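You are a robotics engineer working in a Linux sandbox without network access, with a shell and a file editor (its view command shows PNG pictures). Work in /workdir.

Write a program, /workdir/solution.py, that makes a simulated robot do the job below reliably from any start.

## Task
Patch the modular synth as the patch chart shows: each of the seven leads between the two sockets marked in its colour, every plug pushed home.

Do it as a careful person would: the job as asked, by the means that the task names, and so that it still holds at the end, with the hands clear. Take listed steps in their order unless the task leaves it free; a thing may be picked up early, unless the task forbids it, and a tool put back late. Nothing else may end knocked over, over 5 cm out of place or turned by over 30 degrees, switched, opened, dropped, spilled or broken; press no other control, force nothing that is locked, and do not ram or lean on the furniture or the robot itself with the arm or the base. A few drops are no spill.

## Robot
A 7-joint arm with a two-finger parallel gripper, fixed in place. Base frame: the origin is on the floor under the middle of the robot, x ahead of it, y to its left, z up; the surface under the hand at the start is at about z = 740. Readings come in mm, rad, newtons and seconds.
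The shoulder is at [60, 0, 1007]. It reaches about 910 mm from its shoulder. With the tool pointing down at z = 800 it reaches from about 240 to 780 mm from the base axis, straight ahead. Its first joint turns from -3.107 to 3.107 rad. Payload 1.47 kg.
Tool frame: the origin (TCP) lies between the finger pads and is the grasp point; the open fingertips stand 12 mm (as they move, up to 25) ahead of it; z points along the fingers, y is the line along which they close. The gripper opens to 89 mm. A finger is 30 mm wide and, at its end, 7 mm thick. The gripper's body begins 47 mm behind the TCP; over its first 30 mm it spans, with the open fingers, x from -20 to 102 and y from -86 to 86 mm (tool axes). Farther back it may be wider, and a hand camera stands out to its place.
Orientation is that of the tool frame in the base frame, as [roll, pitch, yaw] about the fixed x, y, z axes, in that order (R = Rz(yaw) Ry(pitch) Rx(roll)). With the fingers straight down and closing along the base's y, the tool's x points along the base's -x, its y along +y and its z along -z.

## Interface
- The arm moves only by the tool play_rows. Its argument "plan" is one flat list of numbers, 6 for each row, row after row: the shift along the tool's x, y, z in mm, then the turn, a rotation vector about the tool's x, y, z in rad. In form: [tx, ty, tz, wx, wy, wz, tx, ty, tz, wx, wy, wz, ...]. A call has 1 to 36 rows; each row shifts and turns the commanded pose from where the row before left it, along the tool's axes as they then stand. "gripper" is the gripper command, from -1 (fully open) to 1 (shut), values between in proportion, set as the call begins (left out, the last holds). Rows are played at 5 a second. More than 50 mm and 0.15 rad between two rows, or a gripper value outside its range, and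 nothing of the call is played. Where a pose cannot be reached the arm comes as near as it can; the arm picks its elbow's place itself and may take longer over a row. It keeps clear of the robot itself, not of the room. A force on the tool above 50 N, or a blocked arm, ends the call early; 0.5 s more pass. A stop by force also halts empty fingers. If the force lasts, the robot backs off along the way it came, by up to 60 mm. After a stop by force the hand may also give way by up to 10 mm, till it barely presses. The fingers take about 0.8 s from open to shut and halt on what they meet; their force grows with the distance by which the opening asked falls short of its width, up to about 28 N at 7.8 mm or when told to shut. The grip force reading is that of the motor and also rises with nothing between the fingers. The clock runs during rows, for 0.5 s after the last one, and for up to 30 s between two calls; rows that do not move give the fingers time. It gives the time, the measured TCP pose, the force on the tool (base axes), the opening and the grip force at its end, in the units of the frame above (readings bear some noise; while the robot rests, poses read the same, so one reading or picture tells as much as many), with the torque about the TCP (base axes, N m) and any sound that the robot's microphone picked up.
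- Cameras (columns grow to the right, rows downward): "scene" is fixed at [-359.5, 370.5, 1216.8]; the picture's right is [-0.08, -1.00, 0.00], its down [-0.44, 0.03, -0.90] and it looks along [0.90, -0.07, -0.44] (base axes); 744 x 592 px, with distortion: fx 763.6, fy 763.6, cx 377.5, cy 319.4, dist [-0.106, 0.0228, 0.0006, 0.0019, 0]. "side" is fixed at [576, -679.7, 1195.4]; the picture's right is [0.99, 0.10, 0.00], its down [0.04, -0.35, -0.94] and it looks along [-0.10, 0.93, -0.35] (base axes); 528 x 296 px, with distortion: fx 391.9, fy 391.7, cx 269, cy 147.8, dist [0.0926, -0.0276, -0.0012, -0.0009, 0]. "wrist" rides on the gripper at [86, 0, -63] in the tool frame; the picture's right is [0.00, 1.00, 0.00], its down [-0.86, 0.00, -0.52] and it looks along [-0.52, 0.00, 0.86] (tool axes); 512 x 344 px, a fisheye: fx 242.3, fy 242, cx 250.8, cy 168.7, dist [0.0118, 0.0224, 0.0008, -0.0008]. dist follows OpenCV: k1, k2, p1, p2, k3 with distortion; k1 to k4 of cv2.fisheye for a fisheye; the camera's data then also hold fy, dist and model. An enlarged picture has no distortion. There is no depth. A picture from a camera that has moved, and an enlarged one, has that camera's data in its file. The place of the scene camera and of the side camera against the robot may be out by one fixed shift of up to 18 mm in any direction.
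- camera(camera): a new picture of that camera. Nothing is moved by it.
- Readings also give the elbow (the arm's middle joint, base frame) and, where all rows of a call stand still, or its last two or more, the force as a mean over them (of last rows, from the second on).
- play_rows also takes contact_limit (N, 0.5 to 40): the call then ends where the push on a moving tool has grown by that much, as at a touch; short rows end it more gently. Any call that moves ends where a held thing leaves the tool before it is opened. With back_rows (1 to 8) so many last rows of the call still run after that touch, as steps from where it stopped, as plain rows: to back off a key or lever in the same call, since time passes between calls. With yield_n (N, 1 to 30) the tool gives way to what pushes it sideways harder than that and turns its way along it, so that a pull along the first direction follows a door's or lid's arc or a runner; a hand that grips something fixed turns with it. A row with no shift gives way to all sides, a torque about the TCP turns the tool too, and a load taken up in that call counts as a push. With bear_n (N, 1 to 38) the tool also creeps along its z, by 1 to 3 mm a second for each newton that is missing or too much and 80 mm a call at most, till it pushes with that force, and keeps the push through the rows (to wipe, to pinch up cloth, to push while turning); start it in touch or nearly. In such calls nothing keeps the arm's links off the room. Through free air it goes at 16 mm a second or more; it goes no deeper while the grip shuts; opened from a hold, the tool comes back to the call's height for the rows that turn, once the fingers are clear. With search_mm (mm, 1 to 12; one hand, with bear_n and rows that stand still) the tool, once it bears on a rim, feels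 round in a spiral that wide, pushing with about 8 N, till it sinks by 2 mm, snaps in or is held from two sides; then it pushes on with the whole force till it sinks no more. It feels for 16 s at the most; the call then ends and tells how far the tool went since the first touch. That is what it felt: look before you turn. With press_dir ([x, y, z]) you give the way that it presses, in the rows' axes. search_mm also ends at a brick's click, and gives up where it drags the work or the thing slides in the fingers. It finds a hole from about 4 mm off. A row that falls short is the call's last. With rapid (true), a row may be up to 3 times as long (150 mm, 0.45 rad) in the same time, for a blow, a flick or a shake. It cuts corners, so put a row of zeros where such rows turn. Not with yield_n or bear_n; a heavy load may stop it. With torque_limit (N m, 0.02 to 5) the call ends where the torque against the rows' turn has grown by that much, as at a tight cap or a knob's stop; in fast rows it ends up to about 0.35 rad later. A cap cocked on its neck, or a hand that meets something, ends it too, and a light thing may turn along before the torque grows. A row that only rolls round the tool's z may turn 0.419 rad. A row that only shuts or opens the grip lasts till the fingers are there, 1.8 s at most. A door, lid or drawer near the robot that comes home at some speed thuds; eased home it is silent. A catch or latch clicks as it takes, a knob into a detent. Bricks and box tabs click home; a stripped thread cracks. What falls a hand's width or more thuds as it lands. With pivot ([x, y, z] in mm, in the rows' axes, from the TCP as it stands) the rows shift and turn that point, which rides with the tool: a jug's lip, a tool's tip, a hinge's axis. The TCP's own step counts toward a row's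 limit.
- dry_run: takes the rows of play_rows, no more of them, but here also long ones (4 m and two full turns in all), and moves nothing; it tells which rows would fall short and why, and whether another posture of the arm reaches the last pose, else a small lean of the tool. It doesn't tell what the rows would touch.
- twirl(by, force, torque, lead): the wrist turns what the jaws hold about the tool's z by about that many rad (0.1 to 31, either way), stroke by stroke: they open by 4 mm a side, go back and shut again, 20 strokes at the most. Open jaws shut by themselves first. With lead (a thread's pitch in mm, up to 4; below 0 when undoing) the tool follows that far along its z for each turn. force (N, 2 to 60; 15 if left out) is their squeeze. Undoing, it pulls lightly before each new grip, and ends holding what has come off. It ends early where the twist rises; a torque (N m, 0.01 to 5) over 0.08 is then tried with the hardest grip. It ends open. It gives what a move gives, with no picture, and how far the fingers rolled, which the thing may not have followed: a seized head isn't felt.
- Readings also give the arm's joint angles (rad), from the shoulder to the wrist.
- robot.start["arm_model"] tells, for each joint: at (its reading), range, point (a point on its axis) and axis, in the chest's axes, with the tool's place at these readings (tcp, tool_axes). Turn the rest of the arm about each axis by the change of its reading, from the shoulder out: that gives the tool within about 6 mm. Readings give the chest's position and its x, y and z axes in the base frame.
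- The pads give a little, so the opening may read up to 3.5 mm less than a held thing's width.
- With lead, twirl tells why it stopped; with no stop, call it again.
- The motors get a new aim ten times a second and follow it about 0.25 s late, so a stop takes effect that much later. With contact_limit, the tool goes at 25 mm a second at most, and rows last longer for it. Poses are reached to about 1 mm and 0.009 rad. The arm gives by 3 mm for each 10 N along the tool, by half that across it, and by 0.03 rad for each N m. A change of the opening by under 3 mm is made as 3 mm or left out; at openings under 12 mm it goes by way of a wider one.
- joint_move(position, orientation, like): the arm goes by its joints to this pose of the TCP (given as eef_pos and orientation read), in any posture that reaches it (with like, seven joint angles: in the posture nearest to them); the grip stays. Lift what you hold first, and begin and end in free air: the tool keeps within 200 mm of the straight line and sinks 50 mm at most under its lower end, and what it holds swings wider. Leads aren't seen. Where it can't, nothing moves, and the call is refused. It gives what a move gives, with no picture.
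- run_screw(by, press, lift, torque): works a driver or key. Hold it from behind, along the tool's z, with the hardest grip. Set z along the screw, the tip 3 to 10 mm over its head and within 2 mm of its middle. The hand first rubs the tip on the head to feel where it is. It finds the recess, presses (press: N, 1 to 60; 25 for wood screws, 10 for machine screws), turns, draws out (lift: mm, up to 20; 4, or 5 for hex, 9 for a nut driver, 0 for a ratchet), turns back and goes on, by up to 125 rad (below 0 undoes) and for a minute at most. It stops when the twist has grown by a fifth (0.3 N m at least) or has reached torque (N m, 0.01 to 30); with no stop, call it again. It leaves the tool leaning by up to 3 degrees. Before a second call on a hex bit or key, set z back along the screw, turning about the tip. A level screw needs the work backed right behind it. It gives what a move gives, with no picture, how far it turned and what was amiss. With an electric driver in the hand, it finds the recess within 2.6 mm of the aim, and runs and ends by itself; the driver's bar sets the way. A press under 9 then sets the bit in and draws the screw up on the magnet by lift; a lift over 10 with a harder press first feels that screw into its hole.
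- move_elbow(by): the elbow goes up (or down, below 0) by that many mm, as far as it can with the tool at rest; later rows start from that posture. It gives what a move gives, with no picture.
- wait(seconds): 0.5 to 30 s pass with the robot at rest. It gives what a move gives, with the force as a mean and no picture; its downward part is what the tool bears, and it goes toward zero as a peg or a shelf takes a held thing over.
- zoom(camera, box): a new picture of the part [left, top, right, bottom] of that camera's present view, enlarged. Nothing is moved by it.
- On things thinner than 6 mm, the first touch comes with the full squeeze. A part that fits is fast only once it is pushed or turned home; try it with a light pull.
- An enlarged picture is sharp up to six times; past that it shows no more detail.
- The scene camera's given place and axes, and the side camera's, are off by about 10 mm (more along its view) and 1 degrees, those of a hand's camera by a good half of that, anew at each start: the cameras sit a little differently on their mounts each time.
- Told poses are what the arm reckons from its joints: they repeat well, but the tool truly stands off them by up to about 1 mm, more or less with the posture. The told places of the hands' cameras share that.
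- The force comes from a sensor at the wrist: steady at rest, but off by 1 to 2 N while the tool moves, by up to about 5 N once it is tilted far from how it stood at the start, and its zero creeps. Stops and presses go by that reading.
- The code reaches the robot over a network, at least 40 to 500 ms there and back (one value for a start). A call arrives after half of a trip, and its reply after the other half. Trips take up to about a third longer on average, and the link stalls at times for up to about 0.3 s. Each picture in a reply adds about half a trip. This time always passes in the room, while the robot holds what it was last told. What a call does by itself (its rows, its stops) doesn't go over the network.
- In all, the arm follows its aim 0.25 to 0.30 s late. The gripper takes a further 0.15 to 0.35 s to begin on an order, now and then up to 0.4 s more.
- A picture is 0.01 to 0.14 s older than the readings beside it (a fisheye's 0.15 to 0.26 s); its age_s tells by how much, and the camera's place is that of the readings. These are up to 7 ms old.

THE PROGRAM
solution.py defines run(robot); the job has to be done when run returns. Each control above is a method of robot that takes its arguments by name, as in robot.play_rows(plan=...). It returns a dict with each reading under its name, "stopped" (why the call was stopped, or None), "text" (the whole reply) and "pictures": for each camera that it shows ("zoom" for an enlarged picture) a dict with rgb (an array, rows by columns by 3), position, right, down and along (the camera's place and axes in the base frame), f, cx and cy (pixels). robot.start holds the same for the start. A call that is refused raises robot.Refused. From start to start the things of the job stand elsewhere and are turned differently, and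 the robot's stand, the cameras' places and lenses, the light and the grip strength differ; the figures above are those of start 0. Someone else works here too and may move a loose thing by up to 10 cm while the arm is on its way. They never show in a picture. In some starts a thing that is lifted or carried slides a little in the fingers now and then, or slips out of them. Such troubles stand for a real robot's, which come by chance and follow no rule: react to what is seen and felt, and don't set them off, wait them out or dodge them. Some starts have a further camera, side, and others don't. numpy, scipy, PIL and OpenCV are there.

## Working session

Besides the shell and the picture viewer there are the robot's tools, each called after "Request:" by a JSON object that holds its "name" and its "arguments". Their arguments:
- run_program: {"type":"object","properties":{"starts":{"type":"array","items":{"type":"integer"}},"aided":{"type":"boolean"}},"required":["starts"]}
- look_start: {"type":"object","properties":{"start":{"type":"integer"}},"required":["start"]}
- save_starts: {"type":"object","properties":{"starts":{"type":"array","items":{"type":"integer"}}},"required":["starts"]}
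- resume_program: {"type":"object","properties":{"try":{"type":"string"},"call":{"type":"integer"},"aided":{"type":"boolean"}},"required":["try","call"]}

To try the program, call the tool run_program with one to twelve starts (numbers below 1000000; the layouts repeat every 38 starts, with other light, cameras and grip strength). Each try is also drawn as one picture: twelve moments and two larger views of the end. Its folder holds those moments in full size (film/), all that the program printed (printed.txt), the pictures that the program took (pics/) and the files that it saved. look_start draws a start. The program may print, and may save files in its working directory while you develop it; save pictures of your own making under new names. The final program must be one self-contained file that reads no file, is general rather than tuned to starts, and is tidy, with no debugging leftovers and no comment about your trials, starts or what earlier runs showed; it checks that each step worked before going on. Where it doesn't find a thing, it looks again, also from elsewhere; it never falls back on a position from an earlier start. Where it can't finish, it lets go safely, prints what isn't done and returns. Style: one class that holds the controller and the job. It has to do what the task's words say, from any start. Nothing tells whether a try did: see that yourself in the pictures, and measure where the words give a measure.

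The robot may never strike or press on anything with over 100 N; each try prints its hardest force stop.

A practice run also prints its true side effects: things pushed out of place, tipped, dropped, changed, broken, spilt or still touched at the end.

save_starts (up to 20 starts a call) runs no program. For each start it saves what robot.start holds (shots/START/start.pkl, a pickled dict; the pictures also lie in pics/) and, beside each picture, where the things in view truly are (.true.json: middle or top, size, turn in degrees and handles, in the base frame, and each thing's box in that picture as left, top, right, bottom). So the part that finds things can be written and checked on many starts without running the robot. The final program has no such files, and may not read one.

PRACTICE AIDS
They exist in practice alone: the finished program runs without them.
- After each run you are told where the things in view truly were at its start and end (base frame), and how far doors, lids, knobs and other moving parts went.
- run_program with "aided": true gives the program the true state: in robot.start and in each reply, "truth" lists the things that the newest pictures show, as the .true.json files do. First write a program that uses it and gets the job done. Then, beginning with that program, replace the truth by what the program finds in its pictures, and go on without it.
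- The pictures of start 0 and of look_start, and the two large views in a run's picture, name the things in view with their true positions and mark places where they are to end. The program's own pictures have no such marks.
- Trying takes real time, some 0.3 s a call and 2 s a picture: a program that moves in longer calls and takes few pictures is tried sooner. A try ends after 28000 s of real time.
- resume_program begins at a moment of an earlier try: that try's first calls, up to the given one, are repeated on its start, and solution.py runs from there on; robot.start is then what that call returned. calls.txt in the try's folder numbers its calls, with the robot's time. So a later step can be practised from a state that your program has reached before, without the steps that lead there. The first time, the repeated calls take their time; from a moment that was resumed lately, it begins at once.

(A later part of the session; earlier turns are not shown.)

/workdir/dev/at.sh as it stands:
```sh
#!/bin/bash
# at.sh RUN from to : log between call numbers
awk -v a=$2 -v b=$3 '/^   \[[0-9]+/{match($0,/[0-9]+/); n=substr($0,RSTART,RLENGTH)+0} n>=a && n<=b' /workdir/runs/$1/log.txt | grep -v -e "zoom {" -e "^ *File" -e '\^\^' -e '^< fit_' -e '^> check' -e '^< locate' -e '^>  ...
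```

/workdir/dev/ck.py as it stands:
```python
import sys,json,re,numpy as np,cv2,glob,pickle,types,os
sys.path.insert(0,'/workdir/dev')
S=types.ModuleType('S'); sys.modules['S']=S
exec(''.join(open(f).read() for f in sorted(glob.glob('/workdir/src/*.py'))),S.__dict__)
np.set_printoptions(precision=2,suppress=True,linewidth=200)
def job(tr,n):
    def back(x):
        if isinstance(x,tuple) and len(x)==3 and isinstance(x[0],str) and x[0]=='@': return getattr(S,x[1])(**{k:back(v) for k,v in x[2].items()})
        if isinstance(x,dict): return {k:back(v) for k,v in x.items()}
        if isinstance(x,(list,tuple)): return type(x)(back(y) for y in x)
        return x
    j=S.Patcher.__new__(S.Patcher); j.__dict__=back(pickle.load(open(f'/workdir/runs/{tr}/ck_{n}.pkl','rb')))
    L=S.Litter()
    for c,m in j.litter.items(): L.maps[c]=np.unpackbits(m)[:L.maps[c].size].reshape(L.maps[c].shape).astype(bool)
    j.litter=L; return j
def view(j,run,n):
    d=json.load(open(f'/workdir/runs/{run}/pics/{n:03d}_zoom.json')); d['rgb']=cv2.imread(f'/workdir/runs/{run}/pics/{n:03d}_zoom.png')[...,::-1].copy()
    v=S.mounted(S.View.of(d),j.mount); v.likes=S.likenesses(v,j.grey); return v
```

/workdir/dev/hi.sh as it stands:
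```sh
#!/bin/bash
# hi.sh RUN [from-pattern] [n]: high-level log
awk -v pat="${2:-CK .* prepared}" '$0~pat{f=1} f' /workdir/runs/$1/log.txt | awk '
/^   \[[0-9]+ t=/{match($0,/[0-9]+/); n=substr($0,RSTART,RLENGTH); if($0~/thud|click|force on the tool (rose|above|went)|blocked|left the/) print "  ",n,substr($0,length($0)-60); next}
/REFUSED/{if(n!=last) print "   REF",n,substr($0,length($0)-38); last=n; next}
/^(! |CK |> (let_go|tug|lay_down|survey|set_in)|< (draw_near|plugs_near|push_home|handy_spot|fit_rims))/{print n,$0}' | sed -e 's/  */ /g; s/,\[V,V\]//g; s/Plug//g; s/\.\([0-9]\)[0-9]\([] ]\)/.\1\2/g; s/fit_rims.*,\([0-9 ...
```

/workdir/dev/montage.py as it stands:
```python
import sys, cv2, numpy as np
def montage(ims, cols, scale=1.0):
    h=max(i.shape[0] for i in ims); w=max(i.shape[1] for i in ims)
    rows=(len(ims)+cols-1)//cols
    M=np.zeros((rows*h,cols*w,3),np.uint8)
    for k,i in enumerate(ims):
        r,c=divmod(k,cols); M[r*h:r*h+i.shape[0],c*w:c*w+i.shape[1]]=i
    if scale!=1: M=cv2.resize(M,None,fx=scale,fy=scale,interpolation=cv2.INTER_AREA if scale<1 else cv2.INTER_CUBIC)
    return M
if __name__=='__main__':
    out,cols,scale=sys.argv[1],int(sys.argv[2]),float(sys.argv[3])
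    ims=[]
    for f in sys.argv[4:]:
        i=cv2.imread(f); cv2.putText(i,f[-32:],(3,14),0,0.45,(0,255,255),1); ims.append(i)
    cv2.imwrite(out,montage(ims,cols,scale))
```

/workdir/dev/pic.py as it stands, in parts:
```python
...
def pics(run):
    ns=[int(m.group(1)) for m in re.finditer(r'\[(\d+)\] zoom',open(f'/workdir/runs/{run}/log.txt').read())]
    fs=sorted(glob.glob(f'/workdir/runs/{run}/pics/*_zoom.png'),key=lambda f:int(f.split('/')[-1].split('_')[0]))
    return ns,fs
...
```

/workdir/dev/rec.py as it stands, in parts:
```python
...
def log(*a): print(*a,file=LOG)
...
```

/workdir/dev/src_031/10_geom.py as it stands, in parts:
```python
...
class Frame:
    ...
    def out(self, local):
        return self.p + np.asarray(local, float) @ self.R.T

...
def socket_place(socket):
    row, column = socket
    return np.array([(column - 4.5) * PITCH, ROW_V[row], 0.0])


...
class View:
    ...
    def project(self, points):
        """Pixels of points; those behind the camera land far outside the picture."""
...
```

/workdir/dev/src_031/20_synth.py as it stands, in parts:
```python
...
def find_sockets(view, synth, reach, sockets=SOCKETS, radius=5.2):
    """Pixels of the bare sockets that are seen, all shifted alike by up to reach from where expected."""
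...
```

```bash
cd /workdir; Q=1 dev/at.sh 038_start8 160 195; echo; grep -n "did not stay" runs/038_start14/log.txt runs/038_start1/log.txt | head; dev/hi.sh 038_start14 'CK .* red' 60 | grep -v REF
```

```text
 [160] jm p=[293.4 -131.2 1107.7] F=[-0.9 0.1 -0.4] w=9.9 q=[-0.2 -0.5 -0.1 2.1 -0.2 1.8 -0.7] 
 [161] jm p=[290.1 -146.1 1107.9] F=[-1.1 0.0 -0.5] w=9.9 q=[-0.2 -0.5 -0.1 2.1 -0.2 1.8 -0.7] 
 [162] wait 0 {'seconds': 2} p=[290.1 -146.0 1107.9] F=[-1.0 -0.1 -0.4] w=9.9 q=[-0.2 -0.5 -0.1 2.1 -0.2 1.8 -0.7] 
 [163] jm p=[290.4 -146.0 1080.8] F=[-0.8 0.2 -0.5] w=9.9 q=[-0.2 -0.5 -0.1 2.2 -0.2 1.7 -0.7] 
 [164] wait 0 {'seconds': 1} p=[290.4 -145.9 1080.9] F=[-0.7 0.2 -0.7] w=9.9 q=[-0.2 -0.5 -0.1 2.2 -0.2 1.7 -0.7] 
 [165] jm p=[362.6 -115.7 1048.2] F=[-1.2 0.0 -0.2] w=9.9 q=[-0.3 -0.3 0.0 2.1 -0.2 1.6 -0.6] 
 [166] jm p=[414.9 -91.6 978.0] F=[-0.7 0.3 -0.4] w=9.9 q=[-0.2 -0.2 0.1 2.2 -0.1 1.4 -0.5] 
 [167] jm p=[432.2 -80.0 901.2] F=[-1.1 0.3 -0.2] w=9.9 q=[-0.2 -0.0 0.1 2.2 -0.1 1.2 -0.4] 
 [168] jm p=[425.3 -83.0 891.2] F=[0.2 0.1 -1.6] w=9.9 q=[-0.4 -0.4 0.2 2.8 -0.6 0.4 -0.4] 
 [169] jm p=[420.4 -85.0 885.0] F=[1.3 -0.1 -2.5] w=9.9 q=[-0.8 -0.2 0.1 3.0 -1.0 -0.6 -0.4] 
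 [170] jm p=[412.8 -87.9 875.7] F=[2.1 -0.2 -3.4] w=9.9 q=[-1.1 0.6 0.1 2.8 -1.3 -1.3 -0.3] 
 [171] r 4 p=[469.6 -65.6 848.9] F=[2.0 -0.2 -3.3] w=9.9 q=[-1.0 0.7 0.3 2.7 -1.0 -1.3 -0.4] 
< bring [[1,1],0.35]
> set_in red [1,1] 0.35
< check_held True held Plug([-12.56 0.5 27.65],[-0.96 -0. 0.27])
 [173] r 3 p=[468.1 -66.8 837.9] F=[2.0 -0.1 -3.0] w=9.9 q=[-1.0 0.8 0.3 2.7 -1.1 -1.3 -0.4] 
> find_socket [1,1]
< find_socket [489.93 -59.77 793.58]
< check_held True held Plug([-12.67 0.42 27.67],[-0.96 0. 0.27])
 [176] r 3 p=[468.6 -67.6 829.6] F=[2.0 -0.2 -3.1] w=9.9 q=[-1.0 0.8 0.3 2.7 -1.1 -1.3 -0.4] 
 [177] r 8 {lim: 3.0} p=[468.7 -67.7 823.3] F=[2.2 0.0 -3.8] w=9.9 q=[-1.0 0.8 0.2 2.7 -1.1 -1.3 -0.4] STOP8
 [178] r 8 {lim: 8} p=[468.7 -67.6 821.9] F=[2.4 0.1 -2.3] w=9.9 q=[-1.0 0.9 0.2 2.7 -1.1 -1.3 -0.4] STOP7
< check_held True held Plug([-12.93 0.47 27.71],[-0.97 0. 0.26])
 [180] r 1 p=[468.5 -67.5 826.6] F=[2.3 -0.2 -3.3] w=9.9 q=[-1.0 0.8 0.3 2.7 -1.1 -1.3 -0.4] 
 [181] r 3 p=[470.9 -67.6 826.8] F=[1.8 -0.1 -3.3] w=9.9 q=[-1.0 0.8 0.3 2.7 -1.0 -1.3 -0.4] 
 [182] r 3 p=[469.8 -66.7 826.0] F=[1.7 -0.5 -3.0] w=9.9 q=[-1.0 0.8 0.2 2.7 -1.1 -1.3 -0.4] 
 [183] r 3 p=[470.2 -67.3 826.1] F=[0.9 -0.3 -2.8] w=9.9 q=[-1.0 0.8 0.3 2.7 -1.1 -1.3 -0.4] 
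 [184] r 8 {lim: 3.0} p=[470.1 -67.5 826.0] F=[1.9 -0.4 -3.0] w=9.9 q=[-1.0 0.9 0.3 2.7 -1.1 -1.3 -0.4] STOP3
 [185] r 15 {lim: 8} p=[469.4 -67.3 825.2] F=[1.6 -0.1 -3.2] w=9.9 q=[-1.0 0.9 0.3 2.7 -1.1 -1.3 -0.4] STOP6
< check_held True held Plug([-9.94 0.4 24.93],[-0.96 -0. 0.27])
 [187] r 1 p=[469.9 -67.5 830.7] F=[1.9 -0.3 -3.4] w=9.9 q=[-1.0 0.8 0.3 2.7 -1.1 -1.3 -0.4] 
 [188] r 3 p=[468.8 -67.4 829.0] F=[1.9 -0.4 -3.4] w=9.9 q=[-1.0 0.8 0.3 2.7 -1.0 -1.3 -0.4] 
 [189] r 3 p=[468.7 -67.3 830.0] F=[2.1 -0.1 -3.2] w=9.9 q=[-1.0 0.8 0.3 2.7 -1.0 -1.3 -0.4] 
 [190] r 8 {lim: 3.0} p=[469.3 -67.1 823.6] F=[2.7 -0.5 -3.1] w=9.9 q=[-1.0 0.8 0.2 2.7 -1.0 -1.3 -0.4] STOP8
 [191] r 8 {lim: 8} p=[468.7 -67.2 821.9] F=[2.1 -0.3 -3.6] w=9.9 q=[-1.0 0.9 0.2 2.7 -1.0 -1.3 -0.4] STOP7
< check_held True held Plug([-12.67 0.28 27.32],[-0.97 -0. 0.25])
 [193] r 1 p=[468.9 -66.9 827.0] F=[2.1 -0.1 -3.5] w=9.9 q=[-1.0 0.8 0.2 2.7 -1.0 -1.3 -0.4] 
 [194] r 3 p=[470.1 -67.4 825.7] F=[1.8 0.1 -3.2] w=9.9 q=[-1.0 0.8 0.3 2.7 -1.1 -1.3 -0.4] 
 [195] r 3 p=[469.8 -66.8 826.2] F=[1.9 -0.4 -3.0] w=9.9 q=[-1.0 0.8 0.2 2.7 -1.1 -1.3 -0.4] 

runs/038_start14/log.txt:615:! push_home Failed: the plug did not stay in its socket
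runs/038_start14/log.txt:616:! plug_in Failed: the plug did not stay in its socket
runs/038_start1/log.txt:433:! push_home Failed: the plug did not stay in its socket
runs/038_start1/log.txt:434:! plug_in Failed: the plug did not stay in its socket
 CK 241 red
260 < plugs_near [[([ 211.7 -283.7 745.3],[-0.0 1. -0. ])],[([ 255.8 -282.7 745.2],[-0.0 1. -0. ])]]
262 < draw_near [([ 211.7 -283.7 745.3],[-0.0 1. -0. ]),Grip(75,-1,28,0)]
   rims 1.1
286 > set_in yellow [1,4] 0.22
   rims 1.8 1.6 1.7
303 < push_home True
314 < plugs_near [[([298.2 -13.5 745.6 ],[-0.8 0.4 -0.2])]]
316 < draw_near [([298.2 -13.5 745.6 ],[-0.8 0.4 -0.2]),Grip(68,-1,28,0)]
   rims 0.9
332 > set_in yellow [0,1] 0.75
   rims 1.1 1.2 1.7
346 ! push_home Failed: the plug did not stay in its socket
346 ! plug_in Failed: the plug did not stay in its socket
346 > let_go yellow
 353 0.1] w=21.9 q=[-0.1, -0.7, -0.1, 2.8, -0.1, 0.8, -1.9] thud 
357 < plugs_near [[([380.7 -55.2 751.7],[-0.2 0.6 -0.7])]]
361 < draw_near [([380.7 -55.2 751.7],[-0.2 0.6 -0.7]),Grip(68,-1,28,-60)]
   rims 1.4
```

```bash
cd /workdir/dev; cat > pk2.py <<'EOF'
import re,sys,glob,numpy as np
for run in sorted(glob.glob(f'/workdir/runs/{sys.argv[1]}_*')):
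    L=open(run+'/log.txt').read().splitlines(); out=[]; cur=None; z=None
    for l in L:
        if l.startswith('> set_in'): cur=l.split()[2][:2]+re.sub(r'\D','',l.split()[3])+':'; 
        m=re.search(r'p=\[([^]]*)\]',l)
        if m:
            zz=float(m.group(1).split(',')[2])
            if cur and "'contact_limit': 3.0" in l: z0=z; cur+=f'{z0-zz-2.5:.1f}'+('s' if 'stopped' in l else '')
            elif cur and "'contact_limit': 8" in l: cur+=f'>{z0-zz-2.5:.1f}'+('s' if 'stopped' in l else '')+','
            z=zz
        if cur and (l.startswith('< set_in') or l.startswith('! set_in')): out.append(cur); cur=None
    print(run[-11:],' '.join(out))
EOF
python3 pk2.py 038; cd ..;  Q=1 dev/at.sh 038_start14 326 347
```

```text
/038_start1 pu15:4.5s>8.9, pu10:4.4s>7.9, re11:4.2>9.0, re12:6.0>9.2, re12:4.6>10.2, ye14:4.9>9.5, ye01:4.2>8.8,
038_start12 pu15:5.5>10.5, pu10:5.0>40.5,>50.5s,2.8s>2.9s,1.9s>2.0s,2.1s>2.1s,-2.5s>-2.4s,
038_start14 pu15:2.2s>9.2, pu10:5.5>10.0, re11:4.5s>8.7, re12:5.3>10.3, ye14:3.5s>5.9s, ye01:4.7>6.2s, ye01:3.7>4.0s,2.9s>3.1s,3.7s>3.8s,3.3s>3.4s,3.6s>3.7s,3.6s>3.5s,4.4s>4.6s,4.2>4.4s,3.3s>3.6s,3.3>3.7s, ye01:3.8s>6.2s, gr17:5.0s>9.0, gr04:5.2>10.6, bl05:4.4s>9.3s, bl02:4.8>10.4, or07:4.9s>9.2, or06:2.9s>7.4s, wh08:3.1s>8.5s, wh09:4.1s>8.4,
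/038_start2 pu15:3.0s>4.6s,-1.7s>3.0s,-2.1s>0.0s,1.3s>4.8s,-2.4s>-2.2s,3.2s>3.2s, pu15:2.8s>4.1s,-2.4s>-2.2s,4.3s>6.0s, pu10:6.2>41.6,>63.3, pu10:5.6>41.4,>64.7,
/038_start4 pu15:4.2s>8.1, pu10:3.0s>6.6s, re11:3.9s>8.4, re12:4.5s>8.2, ye14:4.1s>5.8s, ye01:5.5s>8.4, gr04:3.9s>7.1s, gr17:4.9>10.2, bl05:4.1s>7.7, bl02:5.3>10.0, or07:4.2s>8.6, or06:4.9>9.5, wh08:-0.9s>-0.6s,4.4s>8.5, wh09:1.1s>7.8s,
/038_start5 pu15:0.6s>8.4s, pu10:4.6s>9.1, re11:4.1s>8.0, re12:3.6s>7.0s, ye14:1.2s>8.3, ye01:4.9>10.6, gr04:3.5s>10.1, gr17:4.5>10.1, bl05:4.8>9.9, bl02:5.7s>10.1, or07:4.3s>8.9,
/038_start6 
/038_start8 pu15:3.2s>8.1s, pu10:5.0s>8.8, re11:3.8s>5.2s,-2.4s>-1.6s,3.9s>5.6s,-1.6s>2.2s,-1.8s>1.6s,-1.5s>-0.9s,3.0s>4.2s,-0.9s>2.8s,-2.6s>-1.4s,1.1s>4.5s, re11:2.6s>4.4s,-1.8s>1.8s,-2.2s>-1.8s,2.4s>6.0s, re12:6.3>11.6, ye14:4.4s>8.2, ye01:5.1s>8.7, gr04:4.6s>9.3, gr17:4.7s>9.0, bl05:4.7s>9.0, bl02:3.0s>9.7, or06:3.1s>7.6s, or07:4.8>9.2, wh08:1.3s>8.3s, wh09:4.1>9.3,
< check_held True held Plug([-16.68 0.87 26.32],[-0.91 0.04 0.42])
> entry Plug([-16.68 0.87 26.32],[-0.91 0.04 0.42]) [0,1] 0.00
< entry [1.44,0.75,[-0.2 -0.2 0.1 2.5 -0.4 1.2 -0.7]..[-0.8 -0.1 -0.2 2.7 1.2 1.3 -2.6]]
 [327] r 2 p=[342.2 -50.2 870.4] F=[-0.1 -0.1 -0.3] w=9.9 q=[-0.2 -0.3 -0.1 2.6 0.0 1.1 0.2] 
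 [328] jm p=[343.5 -128.7 895.4] F=[-0.1 -0.3 -0.2] w=9.9 q=[-0.2 -0.2 0.0 2.5 -0.4 1.2 -0.8] 
 [329] jm p=[354.0 -119.2 888.4] F=[0.2 -0.2 0.1] w=9.9 q=[-0.4 -0.5 -0.2 2.8 0.4 0.8 -1.5] 
 [330] jm p=[362.3 -112.0 883.2] F=[-0.3 -0.3 -0.2] w=9.9 q=[-0.7 -0.3 -0.2 2.8 1.1 1.1 -2.4] 
 [331] jm p=[364.6 -108.9 881.2] F=[-0.2 -0.1 -0.1] w=9.9 q=[-0.7 -0.1 -0.3 2.7 1.2 1.3 -2.6] 
 [332] r 4 p=[408.7 -68.7 855.2] F=[-0.4 -0.2 -0.1] w=9.9 q=[-0.6 -0.0 -0.2 2.7 1.4 1.2 -2.6] 
< bring [[0,1],0.75]
> set_in yellow [0,1] 0.75
< check_held True held Plug([-16.62 1.57 25.93],[-0.92 0.06 0.38])
 [334] r 3 p=[408.8 -70.0 842.4] F=[-0.2 -0.1 0.3] w=9.9 q=[-0.6 0.1 -0.2 2.7 1.4 1.2 -2.7] 
> find_socket [0,1]
< find_socket [421.75 -56.61 793.15]
< check_held True held Plug([-17.1 1.61 26.45],[-0.91 0.07 0.41])
 [338] r 3 p=[408.7 -69.5 836.3] F=[-0.4 -0.4 0.0] w=9.9 q=[-0.6 0.1 -0.2 2.7 1.4 1.2 -2.7] 
 [339] r 3 p=[409.2 -70.1 835.3] F=[-0.2 -0.2 -0.2] w=9.9 q=[-0.6 0.1 -0.2 2.7 1.4 1.2 -2.7] 
 [340] r 3 p=[408.4 -69.4 835.1] F=[-0.4 -0.4 -0.2] w=9.9 q=[-0.6 0.1 -0.2 2.7 1.4 1.2 -2.7] 
 [341] r 8 {lim: 3.0} p=[408.6 -69.6 827.9] F=[-0.2 -0.3 0.0] w=9.9 q=[-0.6 0.1 -0.2 2.7 1.4 1.2 -2.7] 
 [342] r 7 {lim: 8} p=[409.1 -69.4 826.4] F=[-1.0 -0.1 0.7] w=9.9 q=[-0.7 0.1 -0.1 2.7 1.4 1.2 -2.7] STOP6
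< check_held True held Plug([-17.17 1.17 26.58],[-0.82 0.01 0.57])
< set_in [421.75 -56.61 793.15]
> push_home [0,1] [421.75 -56.61 793.15] 0.75
 [344] r 3 {g: 0.6} p=[409.3 -69.4 826.5] F=[-0.3 -0.1 0.0] w=18.0 q=[-0.7 0.1 -0.1 2.7 1.4 1.2 -2.7] 
 [345] r 4 p=[410.2 -67.8 845.4] F=[-0.2 -0.2 0.1] w=18.0 q=[-0.6 0.2 -0.2 2.7 1.5 1.4 -2.9] 
 [346] r 2 {g: 1.0} p=[410.2 -67.7 845.3] F=[-0.1 -0.2 0.1] w=0.0 q=[-0.6 0.2 -0.2 2.7 1.5 1.4 -2.9] 
! push_home Failed: the plug did not stay in its socket
! plug_in Failed: the plug did not stay in its socket
> let_go yellow
> release
 [347] r 3 {g: 0.51} p=[410.2 -67.7 845.3] F=[-0.2 -0.2 0.0] w=21.9 q=[-0.6 0.2 -0.2 2.7 1.5 1.4 -2.9] 
```

```bash
cd /workdir; grep -E "^   \[(177|178|190|191) " runs/038_start8/log.txt | cut -c1-260;  grep -E "^   \[(74|75|81|107|108) " runs/038_start2/log.txt | cut -c1-260; ls runs/038_start8/pics | wc -l; cat dev/pic.py; python3 - <<'EOF'
import re
L=open('/workdir/runs/038_start8/calls.txt').read().splitlines()
z=[int(l.split()[0]) for l in L if 'zoom' in l]
print([(k,n) for k,n in enumerate(z) if 165<n<200])
EOF
ls runs/038_start8/pics | grep png | awk -F_ '$1>200 && $1<290' | tr '\n' ' '
```

```text
   [177 t=234.2] play_rows 8 {'contact_limit': 3.0} p=[468.7, -67.7, 823.3] F=[2.2, 0.0, -3.8] w=9.9 q=[-1.0, 0.8, 0.2, 2.7, -1.1, -1.3, -0.4]  stopped in row 8: the force on the tool changed by as much as was aske 
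   [178 t=236.1] play_rows 8 {'contact_limit': 8} p=[468.7, -67.6, 821.9] F=[2.4, 0.1, -2.3] w=9.9 q=[-1.0, 0.9, 0.2, 2.7, -1.1, -1.3, -0.4]  stopped in row 7: the force on the tool changed by as much as was aske 
   [190 t=249.6] play_rows 8 {'contact_limit': 3.0} p=[469.3, -67.1, 823.6] F=[2.7, -0.5, -3.1] w=9.9 q=[-1.0, 0.8, 0.2, 2.7, -1.0, -1.3, -0.4]  stopped in row 8: the force on the tool changed by as much as was aske 
   [191 t=251.5] play_rows 8 {'contact_limit': 8} p=[468.7, -67.2, 821.9] F=[2.1, -0.3, -3.6] w=9.9 q=[-1.0, 0.9, 0.2, 2.7, -1.0, -1.3, -0.4]  stopped in row 7: the force on the tool changed by as much as was aske 
   [74 t=107.5] play_rows 8 {'contact_limit': 3.0} p=[466.6, -166.3, 823.3] F=[0.2, -0.4, -0.2] w=10.0 q=[-1.1, 0.8, 0.1, 2.3, -1.4, -1.2, -0.1]  stopped in row 7: the force on the tool changed by as much as was aske 
   [75 t=109.5] play_rows 9 {'contact_limit': 8} p=[466.6, -166.1, 821.7] F=[-0.1, -0.4, -0.5] w=10.0 q=[-1.1, 0.9, 0.1, 2.3, -1.4, -1.2, -0.1]  stopped in row 7: the force on the tool changed by as much as was aske 
   [81 t=117.2] play_rows 14 {'contact_limit': 8} p=[466.9, -165.9, 820.4] F=[0.1, -0.1, -2.7] w=10.0 q=[-1.1, 0.9, 0.1, 2.4, -1.4, -1.2, -0.1]  stopped in row 9: the force on the tool changed by as much as was aske 
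   [107 t=148.6] play_rows 8 {'contact_limit': 3.0} p=[467.9, -165.5, 820.9] F=[0.0, -0.5, 0.9] w=10.0 q=[-1.1, 1.0, 0.1, 2.3, -1.4, -1.3, -0.1]  stopped in row 8: the force on the tool changed by as much as was aske 
   [108 t=150.6] play_rows 9 {'contact_limit': 8} p=[467.8, -165.5, 820.9] F=[-2.3, 1.1, 1.0] w=10.0 q=[-1.1, 1.0, 0.1, 2.3, -1.4, -1.3, -0.1]  stopped in row 7: the arm was blocked (forearm on something outside);  
352
"""pic(run, n): the zoom picture of logged call n"""
import re,glob
def pics(run):
    ns=[int(m.group(1)) for m in re.finditer(r'\[(\d+)\] zoom',open(f'/workdir/runs/{run}/log.txt').read())]
    fs=sorted(glob.glob(f'/workdir/runs/{run}/pics/*_zoom.png'),key=lambda f:int(f.split('/')[-1].split('_')[0]))
    return ns,fs
def before(run,pattern,k=1):
    """zoom pictures taken last before each log line that matches"""
    ns,fs=pics(run); out=[]; i=-1
    for line in open(f'/workdir/runs/{run}/log.txt'):
        if re.search(r'\[\d+\] zoom',line): i+=1
        if re.search(pattern,line): out+=fs[max(0,i-k+1):i+1]
    return out
if __name__=='__main__':
    import sys; print(' '.join(f for run in sys.argv[3:] for f in before(run,sys.argv[1],int(sys.argv[2]))))
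[(36, 172), (37, 174), (38, 175), (39, 179), (40, 186), (41, 192), (42, 198)]
203_zoom.png 205_zoom.png 206_zoom.png 211_zoom.png 218_zoom.png 225_zoom.png 231_zoom.png 239_zoom.png 246_zoom.png 254_zoom.png 261_zoom.png 269_zoom.png 276_zoom.png 289_zoom.png 
```

```bash
cd /workdir; python3 dev/montage.py dev/out/m.png 3 0.8 runs/038_start8/pics/{205,206,211,218,225,231}_zoom.png
```

```text
(no output)
```

View /workdir/dev/out/m.png

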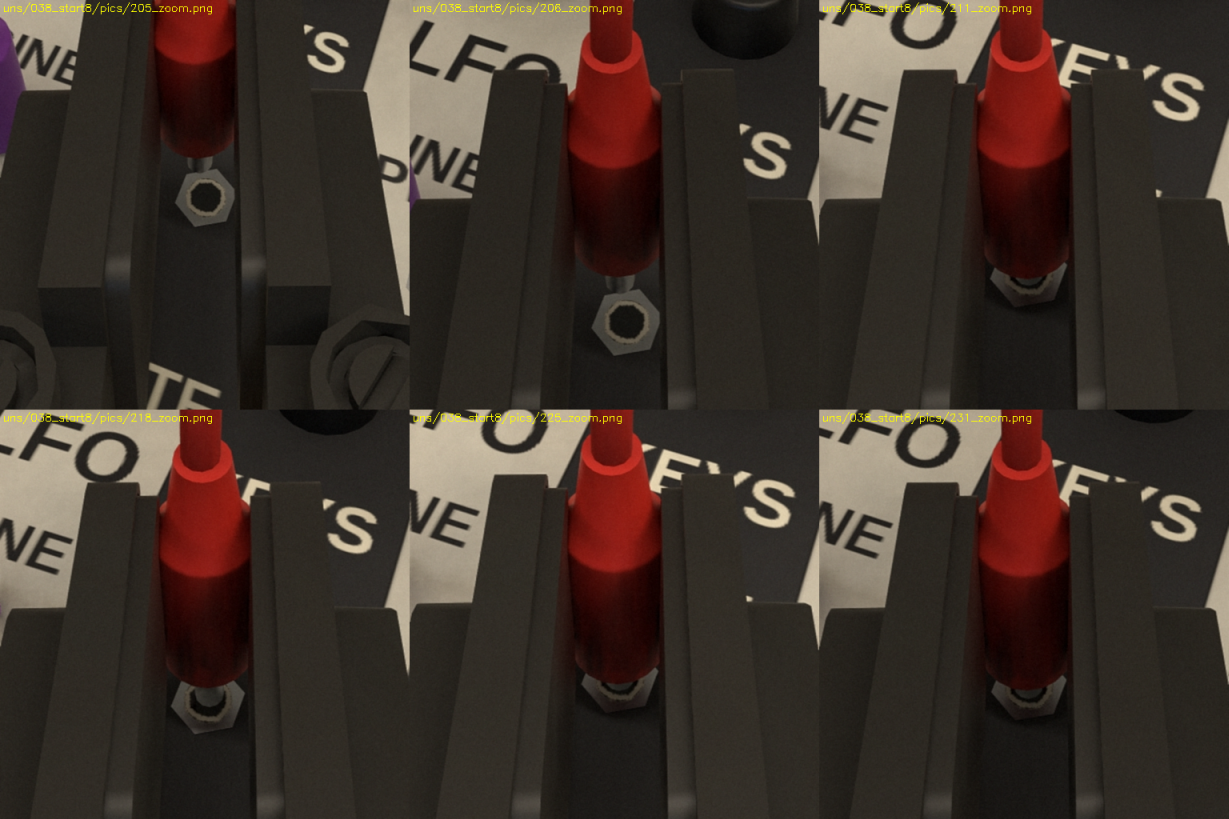

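```bash
cd /workdir; dev/at.sh 038_start14 357 420 | grep -v "r 3 p" | head -50; cd dev; python3 - <<'EOF'
from pic import *
import subprocess
ns,fs=pics('038_start14'); sel=[f for n,f in zip(ns,fs) if 333<=n<=343 or 398<=n<=425]
subprocess.run(['python3','montage.py','out/m.png','4','0.6']+sel[:12])
EOF
```

```text
 [357] r 1 p=[380.3 -41.0 929.2] F=[0.0 -0.4 0.0] w=21.9 
< plugs_near [[Plug([380.72 -55.25 751.71],[-0.27 0.64 -0.72]),[V,V]]]
 [359] joint_move REFUSED it found no way there; nothing [ 0.3 -0.9 -1.5 3.1 2.1 0.1 -2.7]
 [359] joint_move REFUSED it found no way there; nothing [-0. -0.7 -0.8 3.1 1. 0.5 -0.5]
 [359] jm p=[364.0 -49.1 897.6] F=[0.0 -0.2 0.0] w=21.9 
 [360] joint_move REFUSED it found no way there; nothing [-0. -0.7 -0.8 3.1 1. 0.5 -0.5]
 [360] jm p=[355.9 -54.0 881.2] F=[-0.3 -0.2 0.2] w=21.9 
 [361] joint_move REFUSED it found no way there; nothing [-0. -0.7 -0.8 3.1 1. 0.5 -0.5]
 [361] joint_move REFUSED it found no way there; nothing [-0. -0.7 -0.7 3.1 0.9 0.5 -0.2]
 [361] joint_move REFUSED it found no way there; nothing [ 0.3 -0.9 -1.5 3.1 2.1 0.1 -2.7]
 [361] joint_move REFUSED it found no way there; nothing [ 0.1 -0.8 -1.1 3.1 1.4 0.4 -1.3]
 [361] joint_move REFUSED it found no way there; nothing [ 0. -0.7 -0.9 3.1 1. 0.5 -0.6]
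 [361] joint_move REFUSED it found no way there; nothing [-0. -0.7 -0.7 3.1 0.9 0.5 -0.3]
 [361] joint_move REFUSED it found no way there; nothing [-0. -0.8 -0.7 3.1 0.8 0.5 -0.1]
 [361] joint_move REFUSED it found no way there; nothing [ 0. -0.8 -1. 3.1 1.2 0.4 -0.9]
 [361] joint_move REFUSED it found no way there; nothing [-0. -0.7 -0.8 3.1 0.9 0.5 -0.4]
 [361] joint_move REFUSED it found no way there; nothing [-0. -0.8 -0.7 3.1 0.8 0.5 -0.1]
 [361] joint_move REFUSED it found no way there; nothing [-0. -0.8 -0.7 3.1 0.8 0.5 -0. ]
 [361] joint_move REFUSED it found no way there; nothing [ 0. -0.8 -1. 3.1 1.2 0.4 -0.9]
 [361] joint_move REFUSED it found no way there; nothing [-0. -0.7 -0.8 3.1 0.9 0.5 -0.4]
 [361] joint_move REFUSED it found no way there; nothing [-0. -0.8 -0.7 3.1 0.8 0.5 -0.1]
 [361] joint_move REFUSED it found no way there; nothing [-0. -0.8 -0.7 3.1 0.8 0.5 -0. ]
 [361] jm p=[319.4 -80.6 806.8] F=[-0.1 -0.3 0.0] w=21.9 
< draw_near [Plug([380.72 -55.25 751.71],[-0.27 0.64 -0.72]),Grip(68,-1,28,-60)]
> grasp yellow Plug([380.72 -55.25 751.71],[-0.27 0.64 -0.72]) Grip(68,-1,28,-60)
 [362] r 1 p=[319.7 -80.9 807.0] F=[-0.3 -0.2 0.1] w=21.9 
 [365] r 1 p=[357.1 -72.1 778.9] F=[-0.5 -0.1 0.0] w=21.9 
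 [366] r 5 {lim: 3.0} p=[362.5 -72.7 776.8] F=[-0.2 0.1 0.0] w=21.9 
> close_on yellow Plug([-12.72 0. 31.63],[-0.93 0. 0.37]) Grip(68,-1,28,-60)
 [367] r 2 {g: 1.0} p=[362.4 -72.6 776.9] F=[-0.4 0.1 0.0] w=10.5 
> bring yellow
 [369] r 2 p=[343.3 -78.2 822.4] F=[0.0 -0.1 0.3] w=10.5 
< check_held True held Plug([-12.69 -0.1 31.94],[-0.92 -0.03 0.4 ])
> entry Plug([-12.69 -0.1 31.94],[-0.92 -0.03 0.4 ]) [0,1] 0.00
< entry [1.61,-1.00,[-0.1 -0.3 -0.1 2.5 0.3 1.2 0.7]..[ 0.5 -0.1 0.2 2.8 -1.2 1.3 2.6]]
 [371] r 2 p=[366.5 -97.7 871.4] F=[-0.2 -0.6 -0.1] w=10.5 
 [372] jm p=[368.3 -74.2 877.5] F=[-0.3 -0.3 -0.3] w=10.5 
 [373] joint_move REFUSED it found no way there; nothing [ 0.1 -0.7 -0.6 3. 1. 0.6 -0.6]
 [373] joint_move REFUSED it found no way there; nothing [ 0.2 -0.9 -0.8 3.1 1.4 0.2 -1.1]
 [373] joint_move REFUSED it found no way there; nothing [ 0.3 -1. -0.9 3.1 1.6 0. -1.4]
 [373] joint_move REFUSED it found no way there; nothing [ 0.4 -1. -0.9 3.1 1.6 -0. -1.5]
 [373] r 1 p=[370.0 -68.6 878.5] F=[-0.2 -0.3 0.1] w=10.5 
 [374] joint_move REFUSED it found no way there; nothing [ 0.3 -1. -0.9 3.1 1.6 0. -1.4]
 [374] r 1 p=[372.5 -67.2 884.0] F=[-0.5 -0.2 0.1] w=10.5 
 [375] joint_move REFUSED it found no way there; nothing [ 0.2 -0.9 -0.8 3.1 1.4 0.2 -1.1]
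 [375] joint_move REFUSED it found no way there; nothing [ 0.3 -0.9 -0.8 3.1 1.5 0.1 -1.3]
 [375] r 1 p=[378.6 -68.6 892.5] F=[-0.3 -0.3 0.0] w=10.5 
 [376] joint_move REFUSED it found no way there; nothing [ 0.2 -0.9 -0.8 3.1 1.4 0.2 -1.1]
 [376] r 1 p=[381.0 -65.3 899.5] F=[-0.3 0.5 0.2] w=10.5 
 [377] joint_move REFUSED it found no way there; nothing [ 0.1 -0.7 -0.6 3. 1. 0.6 -0.6]
```

View /workdir/dev/out/m.png

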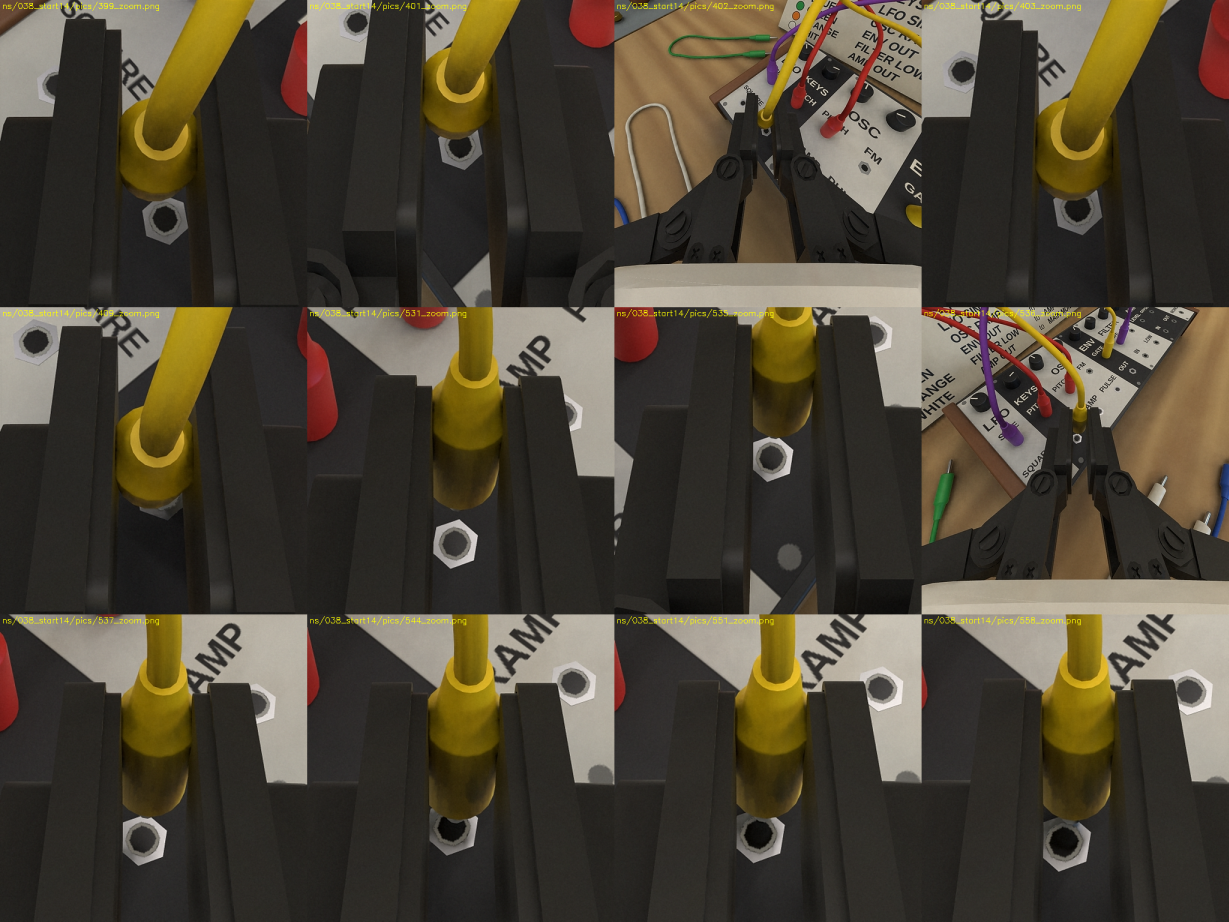

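```bash
cd /workdir; Q=1 dev/at.sh 038_start14 392 425 | grep -v REFUSED | head -40; cd dev; cat > t22.py <<'EOF'
from ck import *
j=job('038_start14',241); run='038_start14'
synth=j.room.synth; s=(0,1); place=synth.out(S.socket_place(s)); print(place)
ims=[]
for n in (399,401,531,535,537,544):
    v=view(j,run,n); f=S.find_sockets(v,synth,4,[s],3.5); f8=S.find_sockets(v,synth,8,[s],3.5)
    print(n,v.project(place),f,f8)
    im=v.rgb[...,::-1].copy(); cv2.circle(im,tuple(v.project(place).astype(int)),4,(0,0,255),-1); ims.append(im)
from montage import montage
cv2.imwrite('out/m.png',montage(ims,3,0.7))
EOF
python3 t22.py
```

```text
 [392] r 2 p=[369.5 24.3 890.9] F=[0.0 0.4 -0.2] w=10.5 q=[2.1 -0.2 -1.5 2.4 2.4 -1.0 -1.0] 
 [393] r 1 p=[370.9 21.9 888.6] F=[-0.2 -0.1 0.2] w=10.5 q=[2.3 -0.2 -1.7 2.4 2.3 -1.0 -0.9] 
 [394] r 1 p=[371.8 21.5 887.8] F=[-0.2 -0.1 0.1] w=10.5 q=[2.6 -0.3 -1.8 2.5 2.1 -1.1 -0.6] 
 [395] r 1 p=[373.0 19.8 885.1] F=[-0.3 -0.2 0.3] w=10.5 q=[2.8 -0.4 -2.0 2.5 2.0 -1.2 -0.4] 
 [396] r 2 p=[374.4 16.1 882.2] F=[-0.5 -0.2 0.1] w=10.5 q=[3.0 -0.5 -2.2 2.6 1.8 -1.5 -0.2] 
 [397] r 2 p=[375.5 13.6 881.8] F=[-0.3 -0.4 0.3] w=10.5 q=[3.1 -0.7 -2.2 2.6 1.7 -1.7 -0.0] 
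 [398] r 4 p=[409.1 -35.6 852.8] F=[0.0 -0.1 0.4] w=10.5 q=[3.0 -0.8 -2.4 2.6 1.5 -1.7 -0.0] 
< bring [[0,1],-1.00]
> set_in yellow [0,1] -1.00
< check_held True held Plug([-12.62 0.07 31.79],[-0.92 -0.03 0.39])
 [400] r 3 p=[409.6 -37.1 843.2] F=[0.1 -0.2 0.3] w=10.5 q=[3.1 -0.8 -2.4 2.6 1.5 -1.7 0.0] 
 [401] r 3 p=[409.6 -37.2 843.2] F=[-0.1 -0.2 0.5] w=10.5 q=[3.1 -0.8 -2.4 2.6 1.5 -1.7 0.0] 
 [402] r 3 p=[408.7 -36.0 843.1] F=[-0.2 -0.1 0.3] w=10.5 q=[3.1 -0.8 -2.4 2.6 1.5 -1.7 0.0] 
> find_socket [0,1]
< find_socket [421.6 -55.76 793.15]
< check_held True held Plug([-12.69 0.19 31.86],[-0.92 -0.03 0.39])
 [406] r 3 p=[408.7 -36.0 843.2] F=[-0.1 -0.2 0.2] w=10.5 q=[3.1 -0.8 -2.4 2.6 1.5 -1.7 0.0] 
 [407] r 3 p=[409.1 -36.5 838.1] F=[-0.8 -0.1 0.1] w=10.5 q=[3.1 -0.8 -2.4 2.6 1.5 -1.7 0.0] 
 [408] r 3 p=[409.8 -37.3 837.3] F=[-0.1 -0.2 0.3] w=10.5 q=[3.1 -0.8 -2.4 2.6 1.5 -1.7 0.0] 
 [409] r 8 {lim: 3.0} p=[409.2 -38.0 831.1] F=[-0.5 -0.4 2.0] w=10.5 q=[3.1 -0.8 -2.5 2.6 1.4 -1.7 0.0] 
 [410] r 12 {lim: 8} p=[409.4 -38.2 830.8] F=[-0.6 -0.2 0.7] w=10.5 q=[3.1 -0.8 -2.5 2.6 1.4 -1.7 0.0] STOP5
< check_held True held Plug([-13.09 0.39 31.64],[-0.93 -0.02 0.37])
 [412] r 1 p=[408.7 -37.3 835.6] F=[-0.2 -0.1 0.4] w=10.5 q=[3.1 -0.8 -2.4 2.6 1.5 -1.7 0.0] 
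 [413] r 3 p=[408.9 -37.3 835.6] F=[-0.3 -0.4 0.2] w=10.5 q=[3.1 -0.8 -2.5 2.6 1.5 -1.7 0.0] 
 [414] r 3 p=[409.4 -38.4 836.6] F=[-0.2 -0.3 0.3] w=10.5 q=[3.1 -0.8 -2.4 2.6 1.4 -1.7 0.0] 
 [415] r 3 p=[409.4 -38.4 836.6] F=[-0.2 -0.2 0.4] w=10.5 q=[3.1 -0.8 -2.4 2.6 1.4 -1.7 0.0] 
 [416] r 8 {lim: 3.0} p=[410.5 -39.3 831.2] F=[0.0 -0.4 1.0] w=10.5 q=[3.1 -0.8 -2.5 2.6 1.4 -1.7 0.0] STOP8
 [417] r 10 {lim: 8} p=[410.1 -39.2 831.0] F=[-0.3 -0.4 0.5] w=10.5 q=[3.1 -0.9 -2.5 2.6 1.4 -1.7 0.0] STOP7
< check_held True held Plug([-14. 0.43 32.31],[-0.93 -0.02 0.36])
 [419] r 1 p=[409.2 -38.3 835.6] F=[-0.1 -0.1 0.3] w=10.5 q=[3.1 -0.8 -2.4 2.6 1.4 -1.7 0.0] 
 [420] r 3 p=[409.5 -38.4 835.9] F=[-0.2 -0.4 0.2] w=10.5 q=[3.1 -0.8 -2.4 2.6 1.4 -1.7 0.0] 
 [421] r 3 p=[409.5 -38.4 835.9] F=[-0.3 -0.7 0.2] w=10.5 q=[3.1 -0.8 -2.4 2.6 1.4 -1.7 0.0] 
 [422] r 3 p=[410.1 -39.0 837.2] F=[-0.4 -0.5 0.3] w=10.5 q=[3.0 -0.8 -2.4 2.6 1.4 -1.7 0.0] 
 [423] r 8 {lim: 3.0} p=[410.3 -40.3 831.0] F=[0.0 -0.5 1.0] w=10.5 q=[3.1 -0.9 -2.5 2.6 1.4 -1.7 0.0] STOP8
 [424] r 10 {lim: 8} p=[410.3 -40.2 830.9] F=[-0.4 -0.4 0.5] w=10.5 q=[3.1 -0.9 -2.5 2.6 1.4 -1.7 0.0] STOP6
< check_held True held Plug([-14.28 0.49 32.36],[-0.93 -0.02 0.36])
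[422.07 -56.19 793.15]
399 [272.74 359.77] {(0, 1): array([274.67, 364.59])} {(0, 1): array([274.67, 364.59])}
401 [252.17 236.97] {} {}
531 [241.88 385.37] {(0, 1): array([244.48, 393.55])} {(0, 1): array([244.48, 393.55])}
535 [256.67 245.51] {} {}
537 [232.97 369.06] {} {}
544 [236.66 348.  ] {} {}
```

View /workdir/dev/out/m.png

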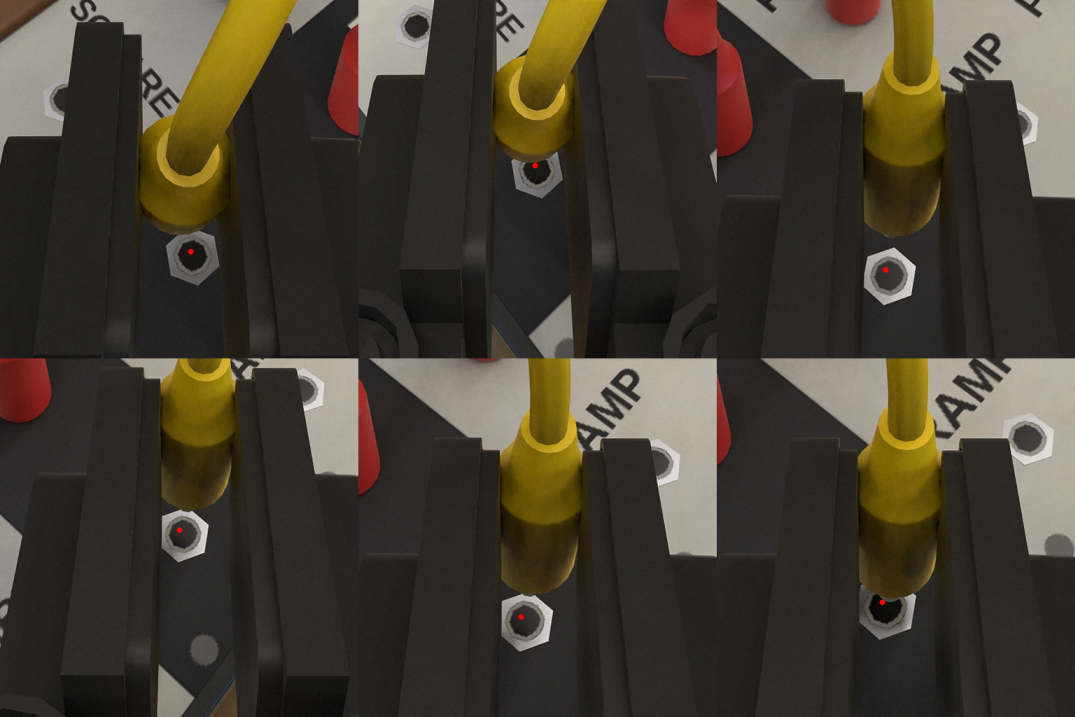

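```bash
cd /workdir; dev/at.sh 038_start5 603 642 | grep -v -e "^!" -e jm -e REFUSED | head -48; cd dev; python3 - <<'EOF'
from pic import *
import subprocess
ns,fs=pics('038_start5'); sel=[f for n,f in zip(ns,fs) if 594<=n<=642]
print([n for n in ns if 594<=n<=642])
ns,fs=pics('038_start1'); sel2=[f for n,f in zip(ns,fs) if 398<=n<=442]
print([n for n in ns if 398<=n<=442])
subprocess.run(['python3','montage.py','out/m.png','4','0.6']+sel[:4]+sel[7:8]+sel[-3:]+sel2[:3]+sel2[-2:-1])
EOF
```

```text
 [603] r 1 p=[325.0 -166.2 947.4] F=[-0.6 0.1 0.1] w=22.0 
< plugs_near [[Plug([ 355.42 -131.62 744.69],[-0.81 -0.22 -0.55]),[V,V]],[Plug([ 355.06 -132.91 747.78],[-0.81 -0.21 -0.54]),[V,V]]]
< draw_near [Plug([ 355.06 -132.91 747.78],[-0.81 -0.21 -0.54]),Grip(75,-1,28,-15)]
> grasp orange Plug([ 355.06 -132.91 747.78],[-0.81 -0.21 -0.54]) Grip(75,-1,28,-15)
 [606] r 1 p=[348.3 -156.9 828.2] F=[-0.6 0.0 0.1] w=22.0 
> let_go orange
> release
 [608] r 3 p=[348.3 -156.9 828.2] F=[-0.6 0.2 0.0] w=22.0 
 [609] r 3 p=[341.1 -166.9 895.4] F=[-0.4 -0.1 -0.1] w=22.0 
> plug_in orange
> take orange
> locate orange
> plugs_near orange [ 339.02 -153.79 740. ]
 [612] r 1 p=[339.4 -154.9 953.6] F=[-0.7 -0.1 -0.1] w=22.0 
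 [615] r 1 p=[337.3 -146.8 933.8] F=[-0.5 -0.1 0.0] w=22.0 
< plugs_near [[Plug([ 354.77 -132.19 744.77],[-0.81 -0.22 -0.54]),[V,V]]]
< draw_near [Plug([ 354.77 -132.19 744.77],[-0.81 -0.22 -0.54]),Grip(75,-1,28,0)]
> grasp orange Plug([ 354.77 -132.19 744.77],[-0.81 -0.22 -0.54]) Grip(75,-1,28,0)
 [618] r 1 p=[341.7 -136.8 827.0] F=[-0.5 -0.1 0.1] w=22.0 
 [620] r 3 p=[352.3 -134.3 792.8] F=[-0.9 0.0 0.2] w=22.0 
 [621] r 1 p=[357.4 -133.4 784.1] F=[-0.8 -0.1 0.1] w=22.0 
 [622] r 5 {lim: 3.0} p=[360.8 -132.6 778.5] F=[-1.1 -0.1 0.1] w=22.0 
> close_on orange Plug([-13.26 -0. 28.21],[-0.97 0. 0.26]) Grip(75,-1,28,0)
 [623] r 2 {g: 1.0} p=[361.0 -132.8 778.5] F=[-1.0 -0.2 0.1] w=0.0 
> let_go orange
> release
 [624] r 3 {g: 0.51} p=[360.9 -132.8 778.6] F=[-1.0 -0.1 0.2] w=22.0 
 [625] r 3 p=[352.9 -134.4 847.6] F=[-0.7 -0.1 0.0] w=22.0 
> plug_in orange
> take orange
> locate orange
> plugs_near orange [ 352.23 -134.87 740. ]
 [629] r 1 p=[303.7 -116.6 947.0] F=[-0.5 -0.2 0.0] w=22.0 
 [632] r 1 p=[306.8 -111.3 927.1] F=[-0.8 -0.1 0.1] w=22.0 
< plugs_near [[Plug([ 355.78 -132.78 744.64],[-0.85 -0.21 -0.48]),[V,V]]]
< draw_near [Plug([ 355.78 -132.78 744.64],[-0.85 -0.21 -0.48]),Grip(75,-1,28,0)]
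> grasp orange Plug([ 355.78 -132.78 744.64],[-0.85 -0.21 -0.48]) Grip(75,-1,28,0)
 [635] r 1 p=[347.6 -135.9 827.6] F=[-0.6 -0.1 0.1] w=22.0 
 [637] r 3 p=[355.8 -133.8 792.7] F=[-0.8 0.0 -0.1] w=22.0 
 [638] r 1 p=[360.0 -132.0 784.2] F=[-0.8 -0.1 0.0] w=22.0 
 [639] r 5 {lim: 3.0} p=[362.8 -131.3 779.0] F=[-1.0 -0.3 0.2] w=22.0 
> close_on orange Plug([-13.26 -0. 28.21],[-0.97 0. 0.26]) Grip(75,-1,28,0)
 [640] r 2 {g: 1.0} p=[362.9 -131.1 778.4] F=[-1.2 -0.2 0.2] w=0.0 STOP2
> let_go orange
> release
 [641] r 3 {g: 0.51} p=[362.8 -131.1 778.5] F=[-1.2 -0.1 0.0] w=22.0 
 [642] r 3 p=[356.2 -132.5 848.0] F=[-0.8 0.1 0.0] w=22.0 
[598, 601, 604, 607, 610, 613, 616, 619, 626, 630, 633, 636]
[401, 404, 407, 410, 413, 416, 420, 428, 432, 435, 438]
```

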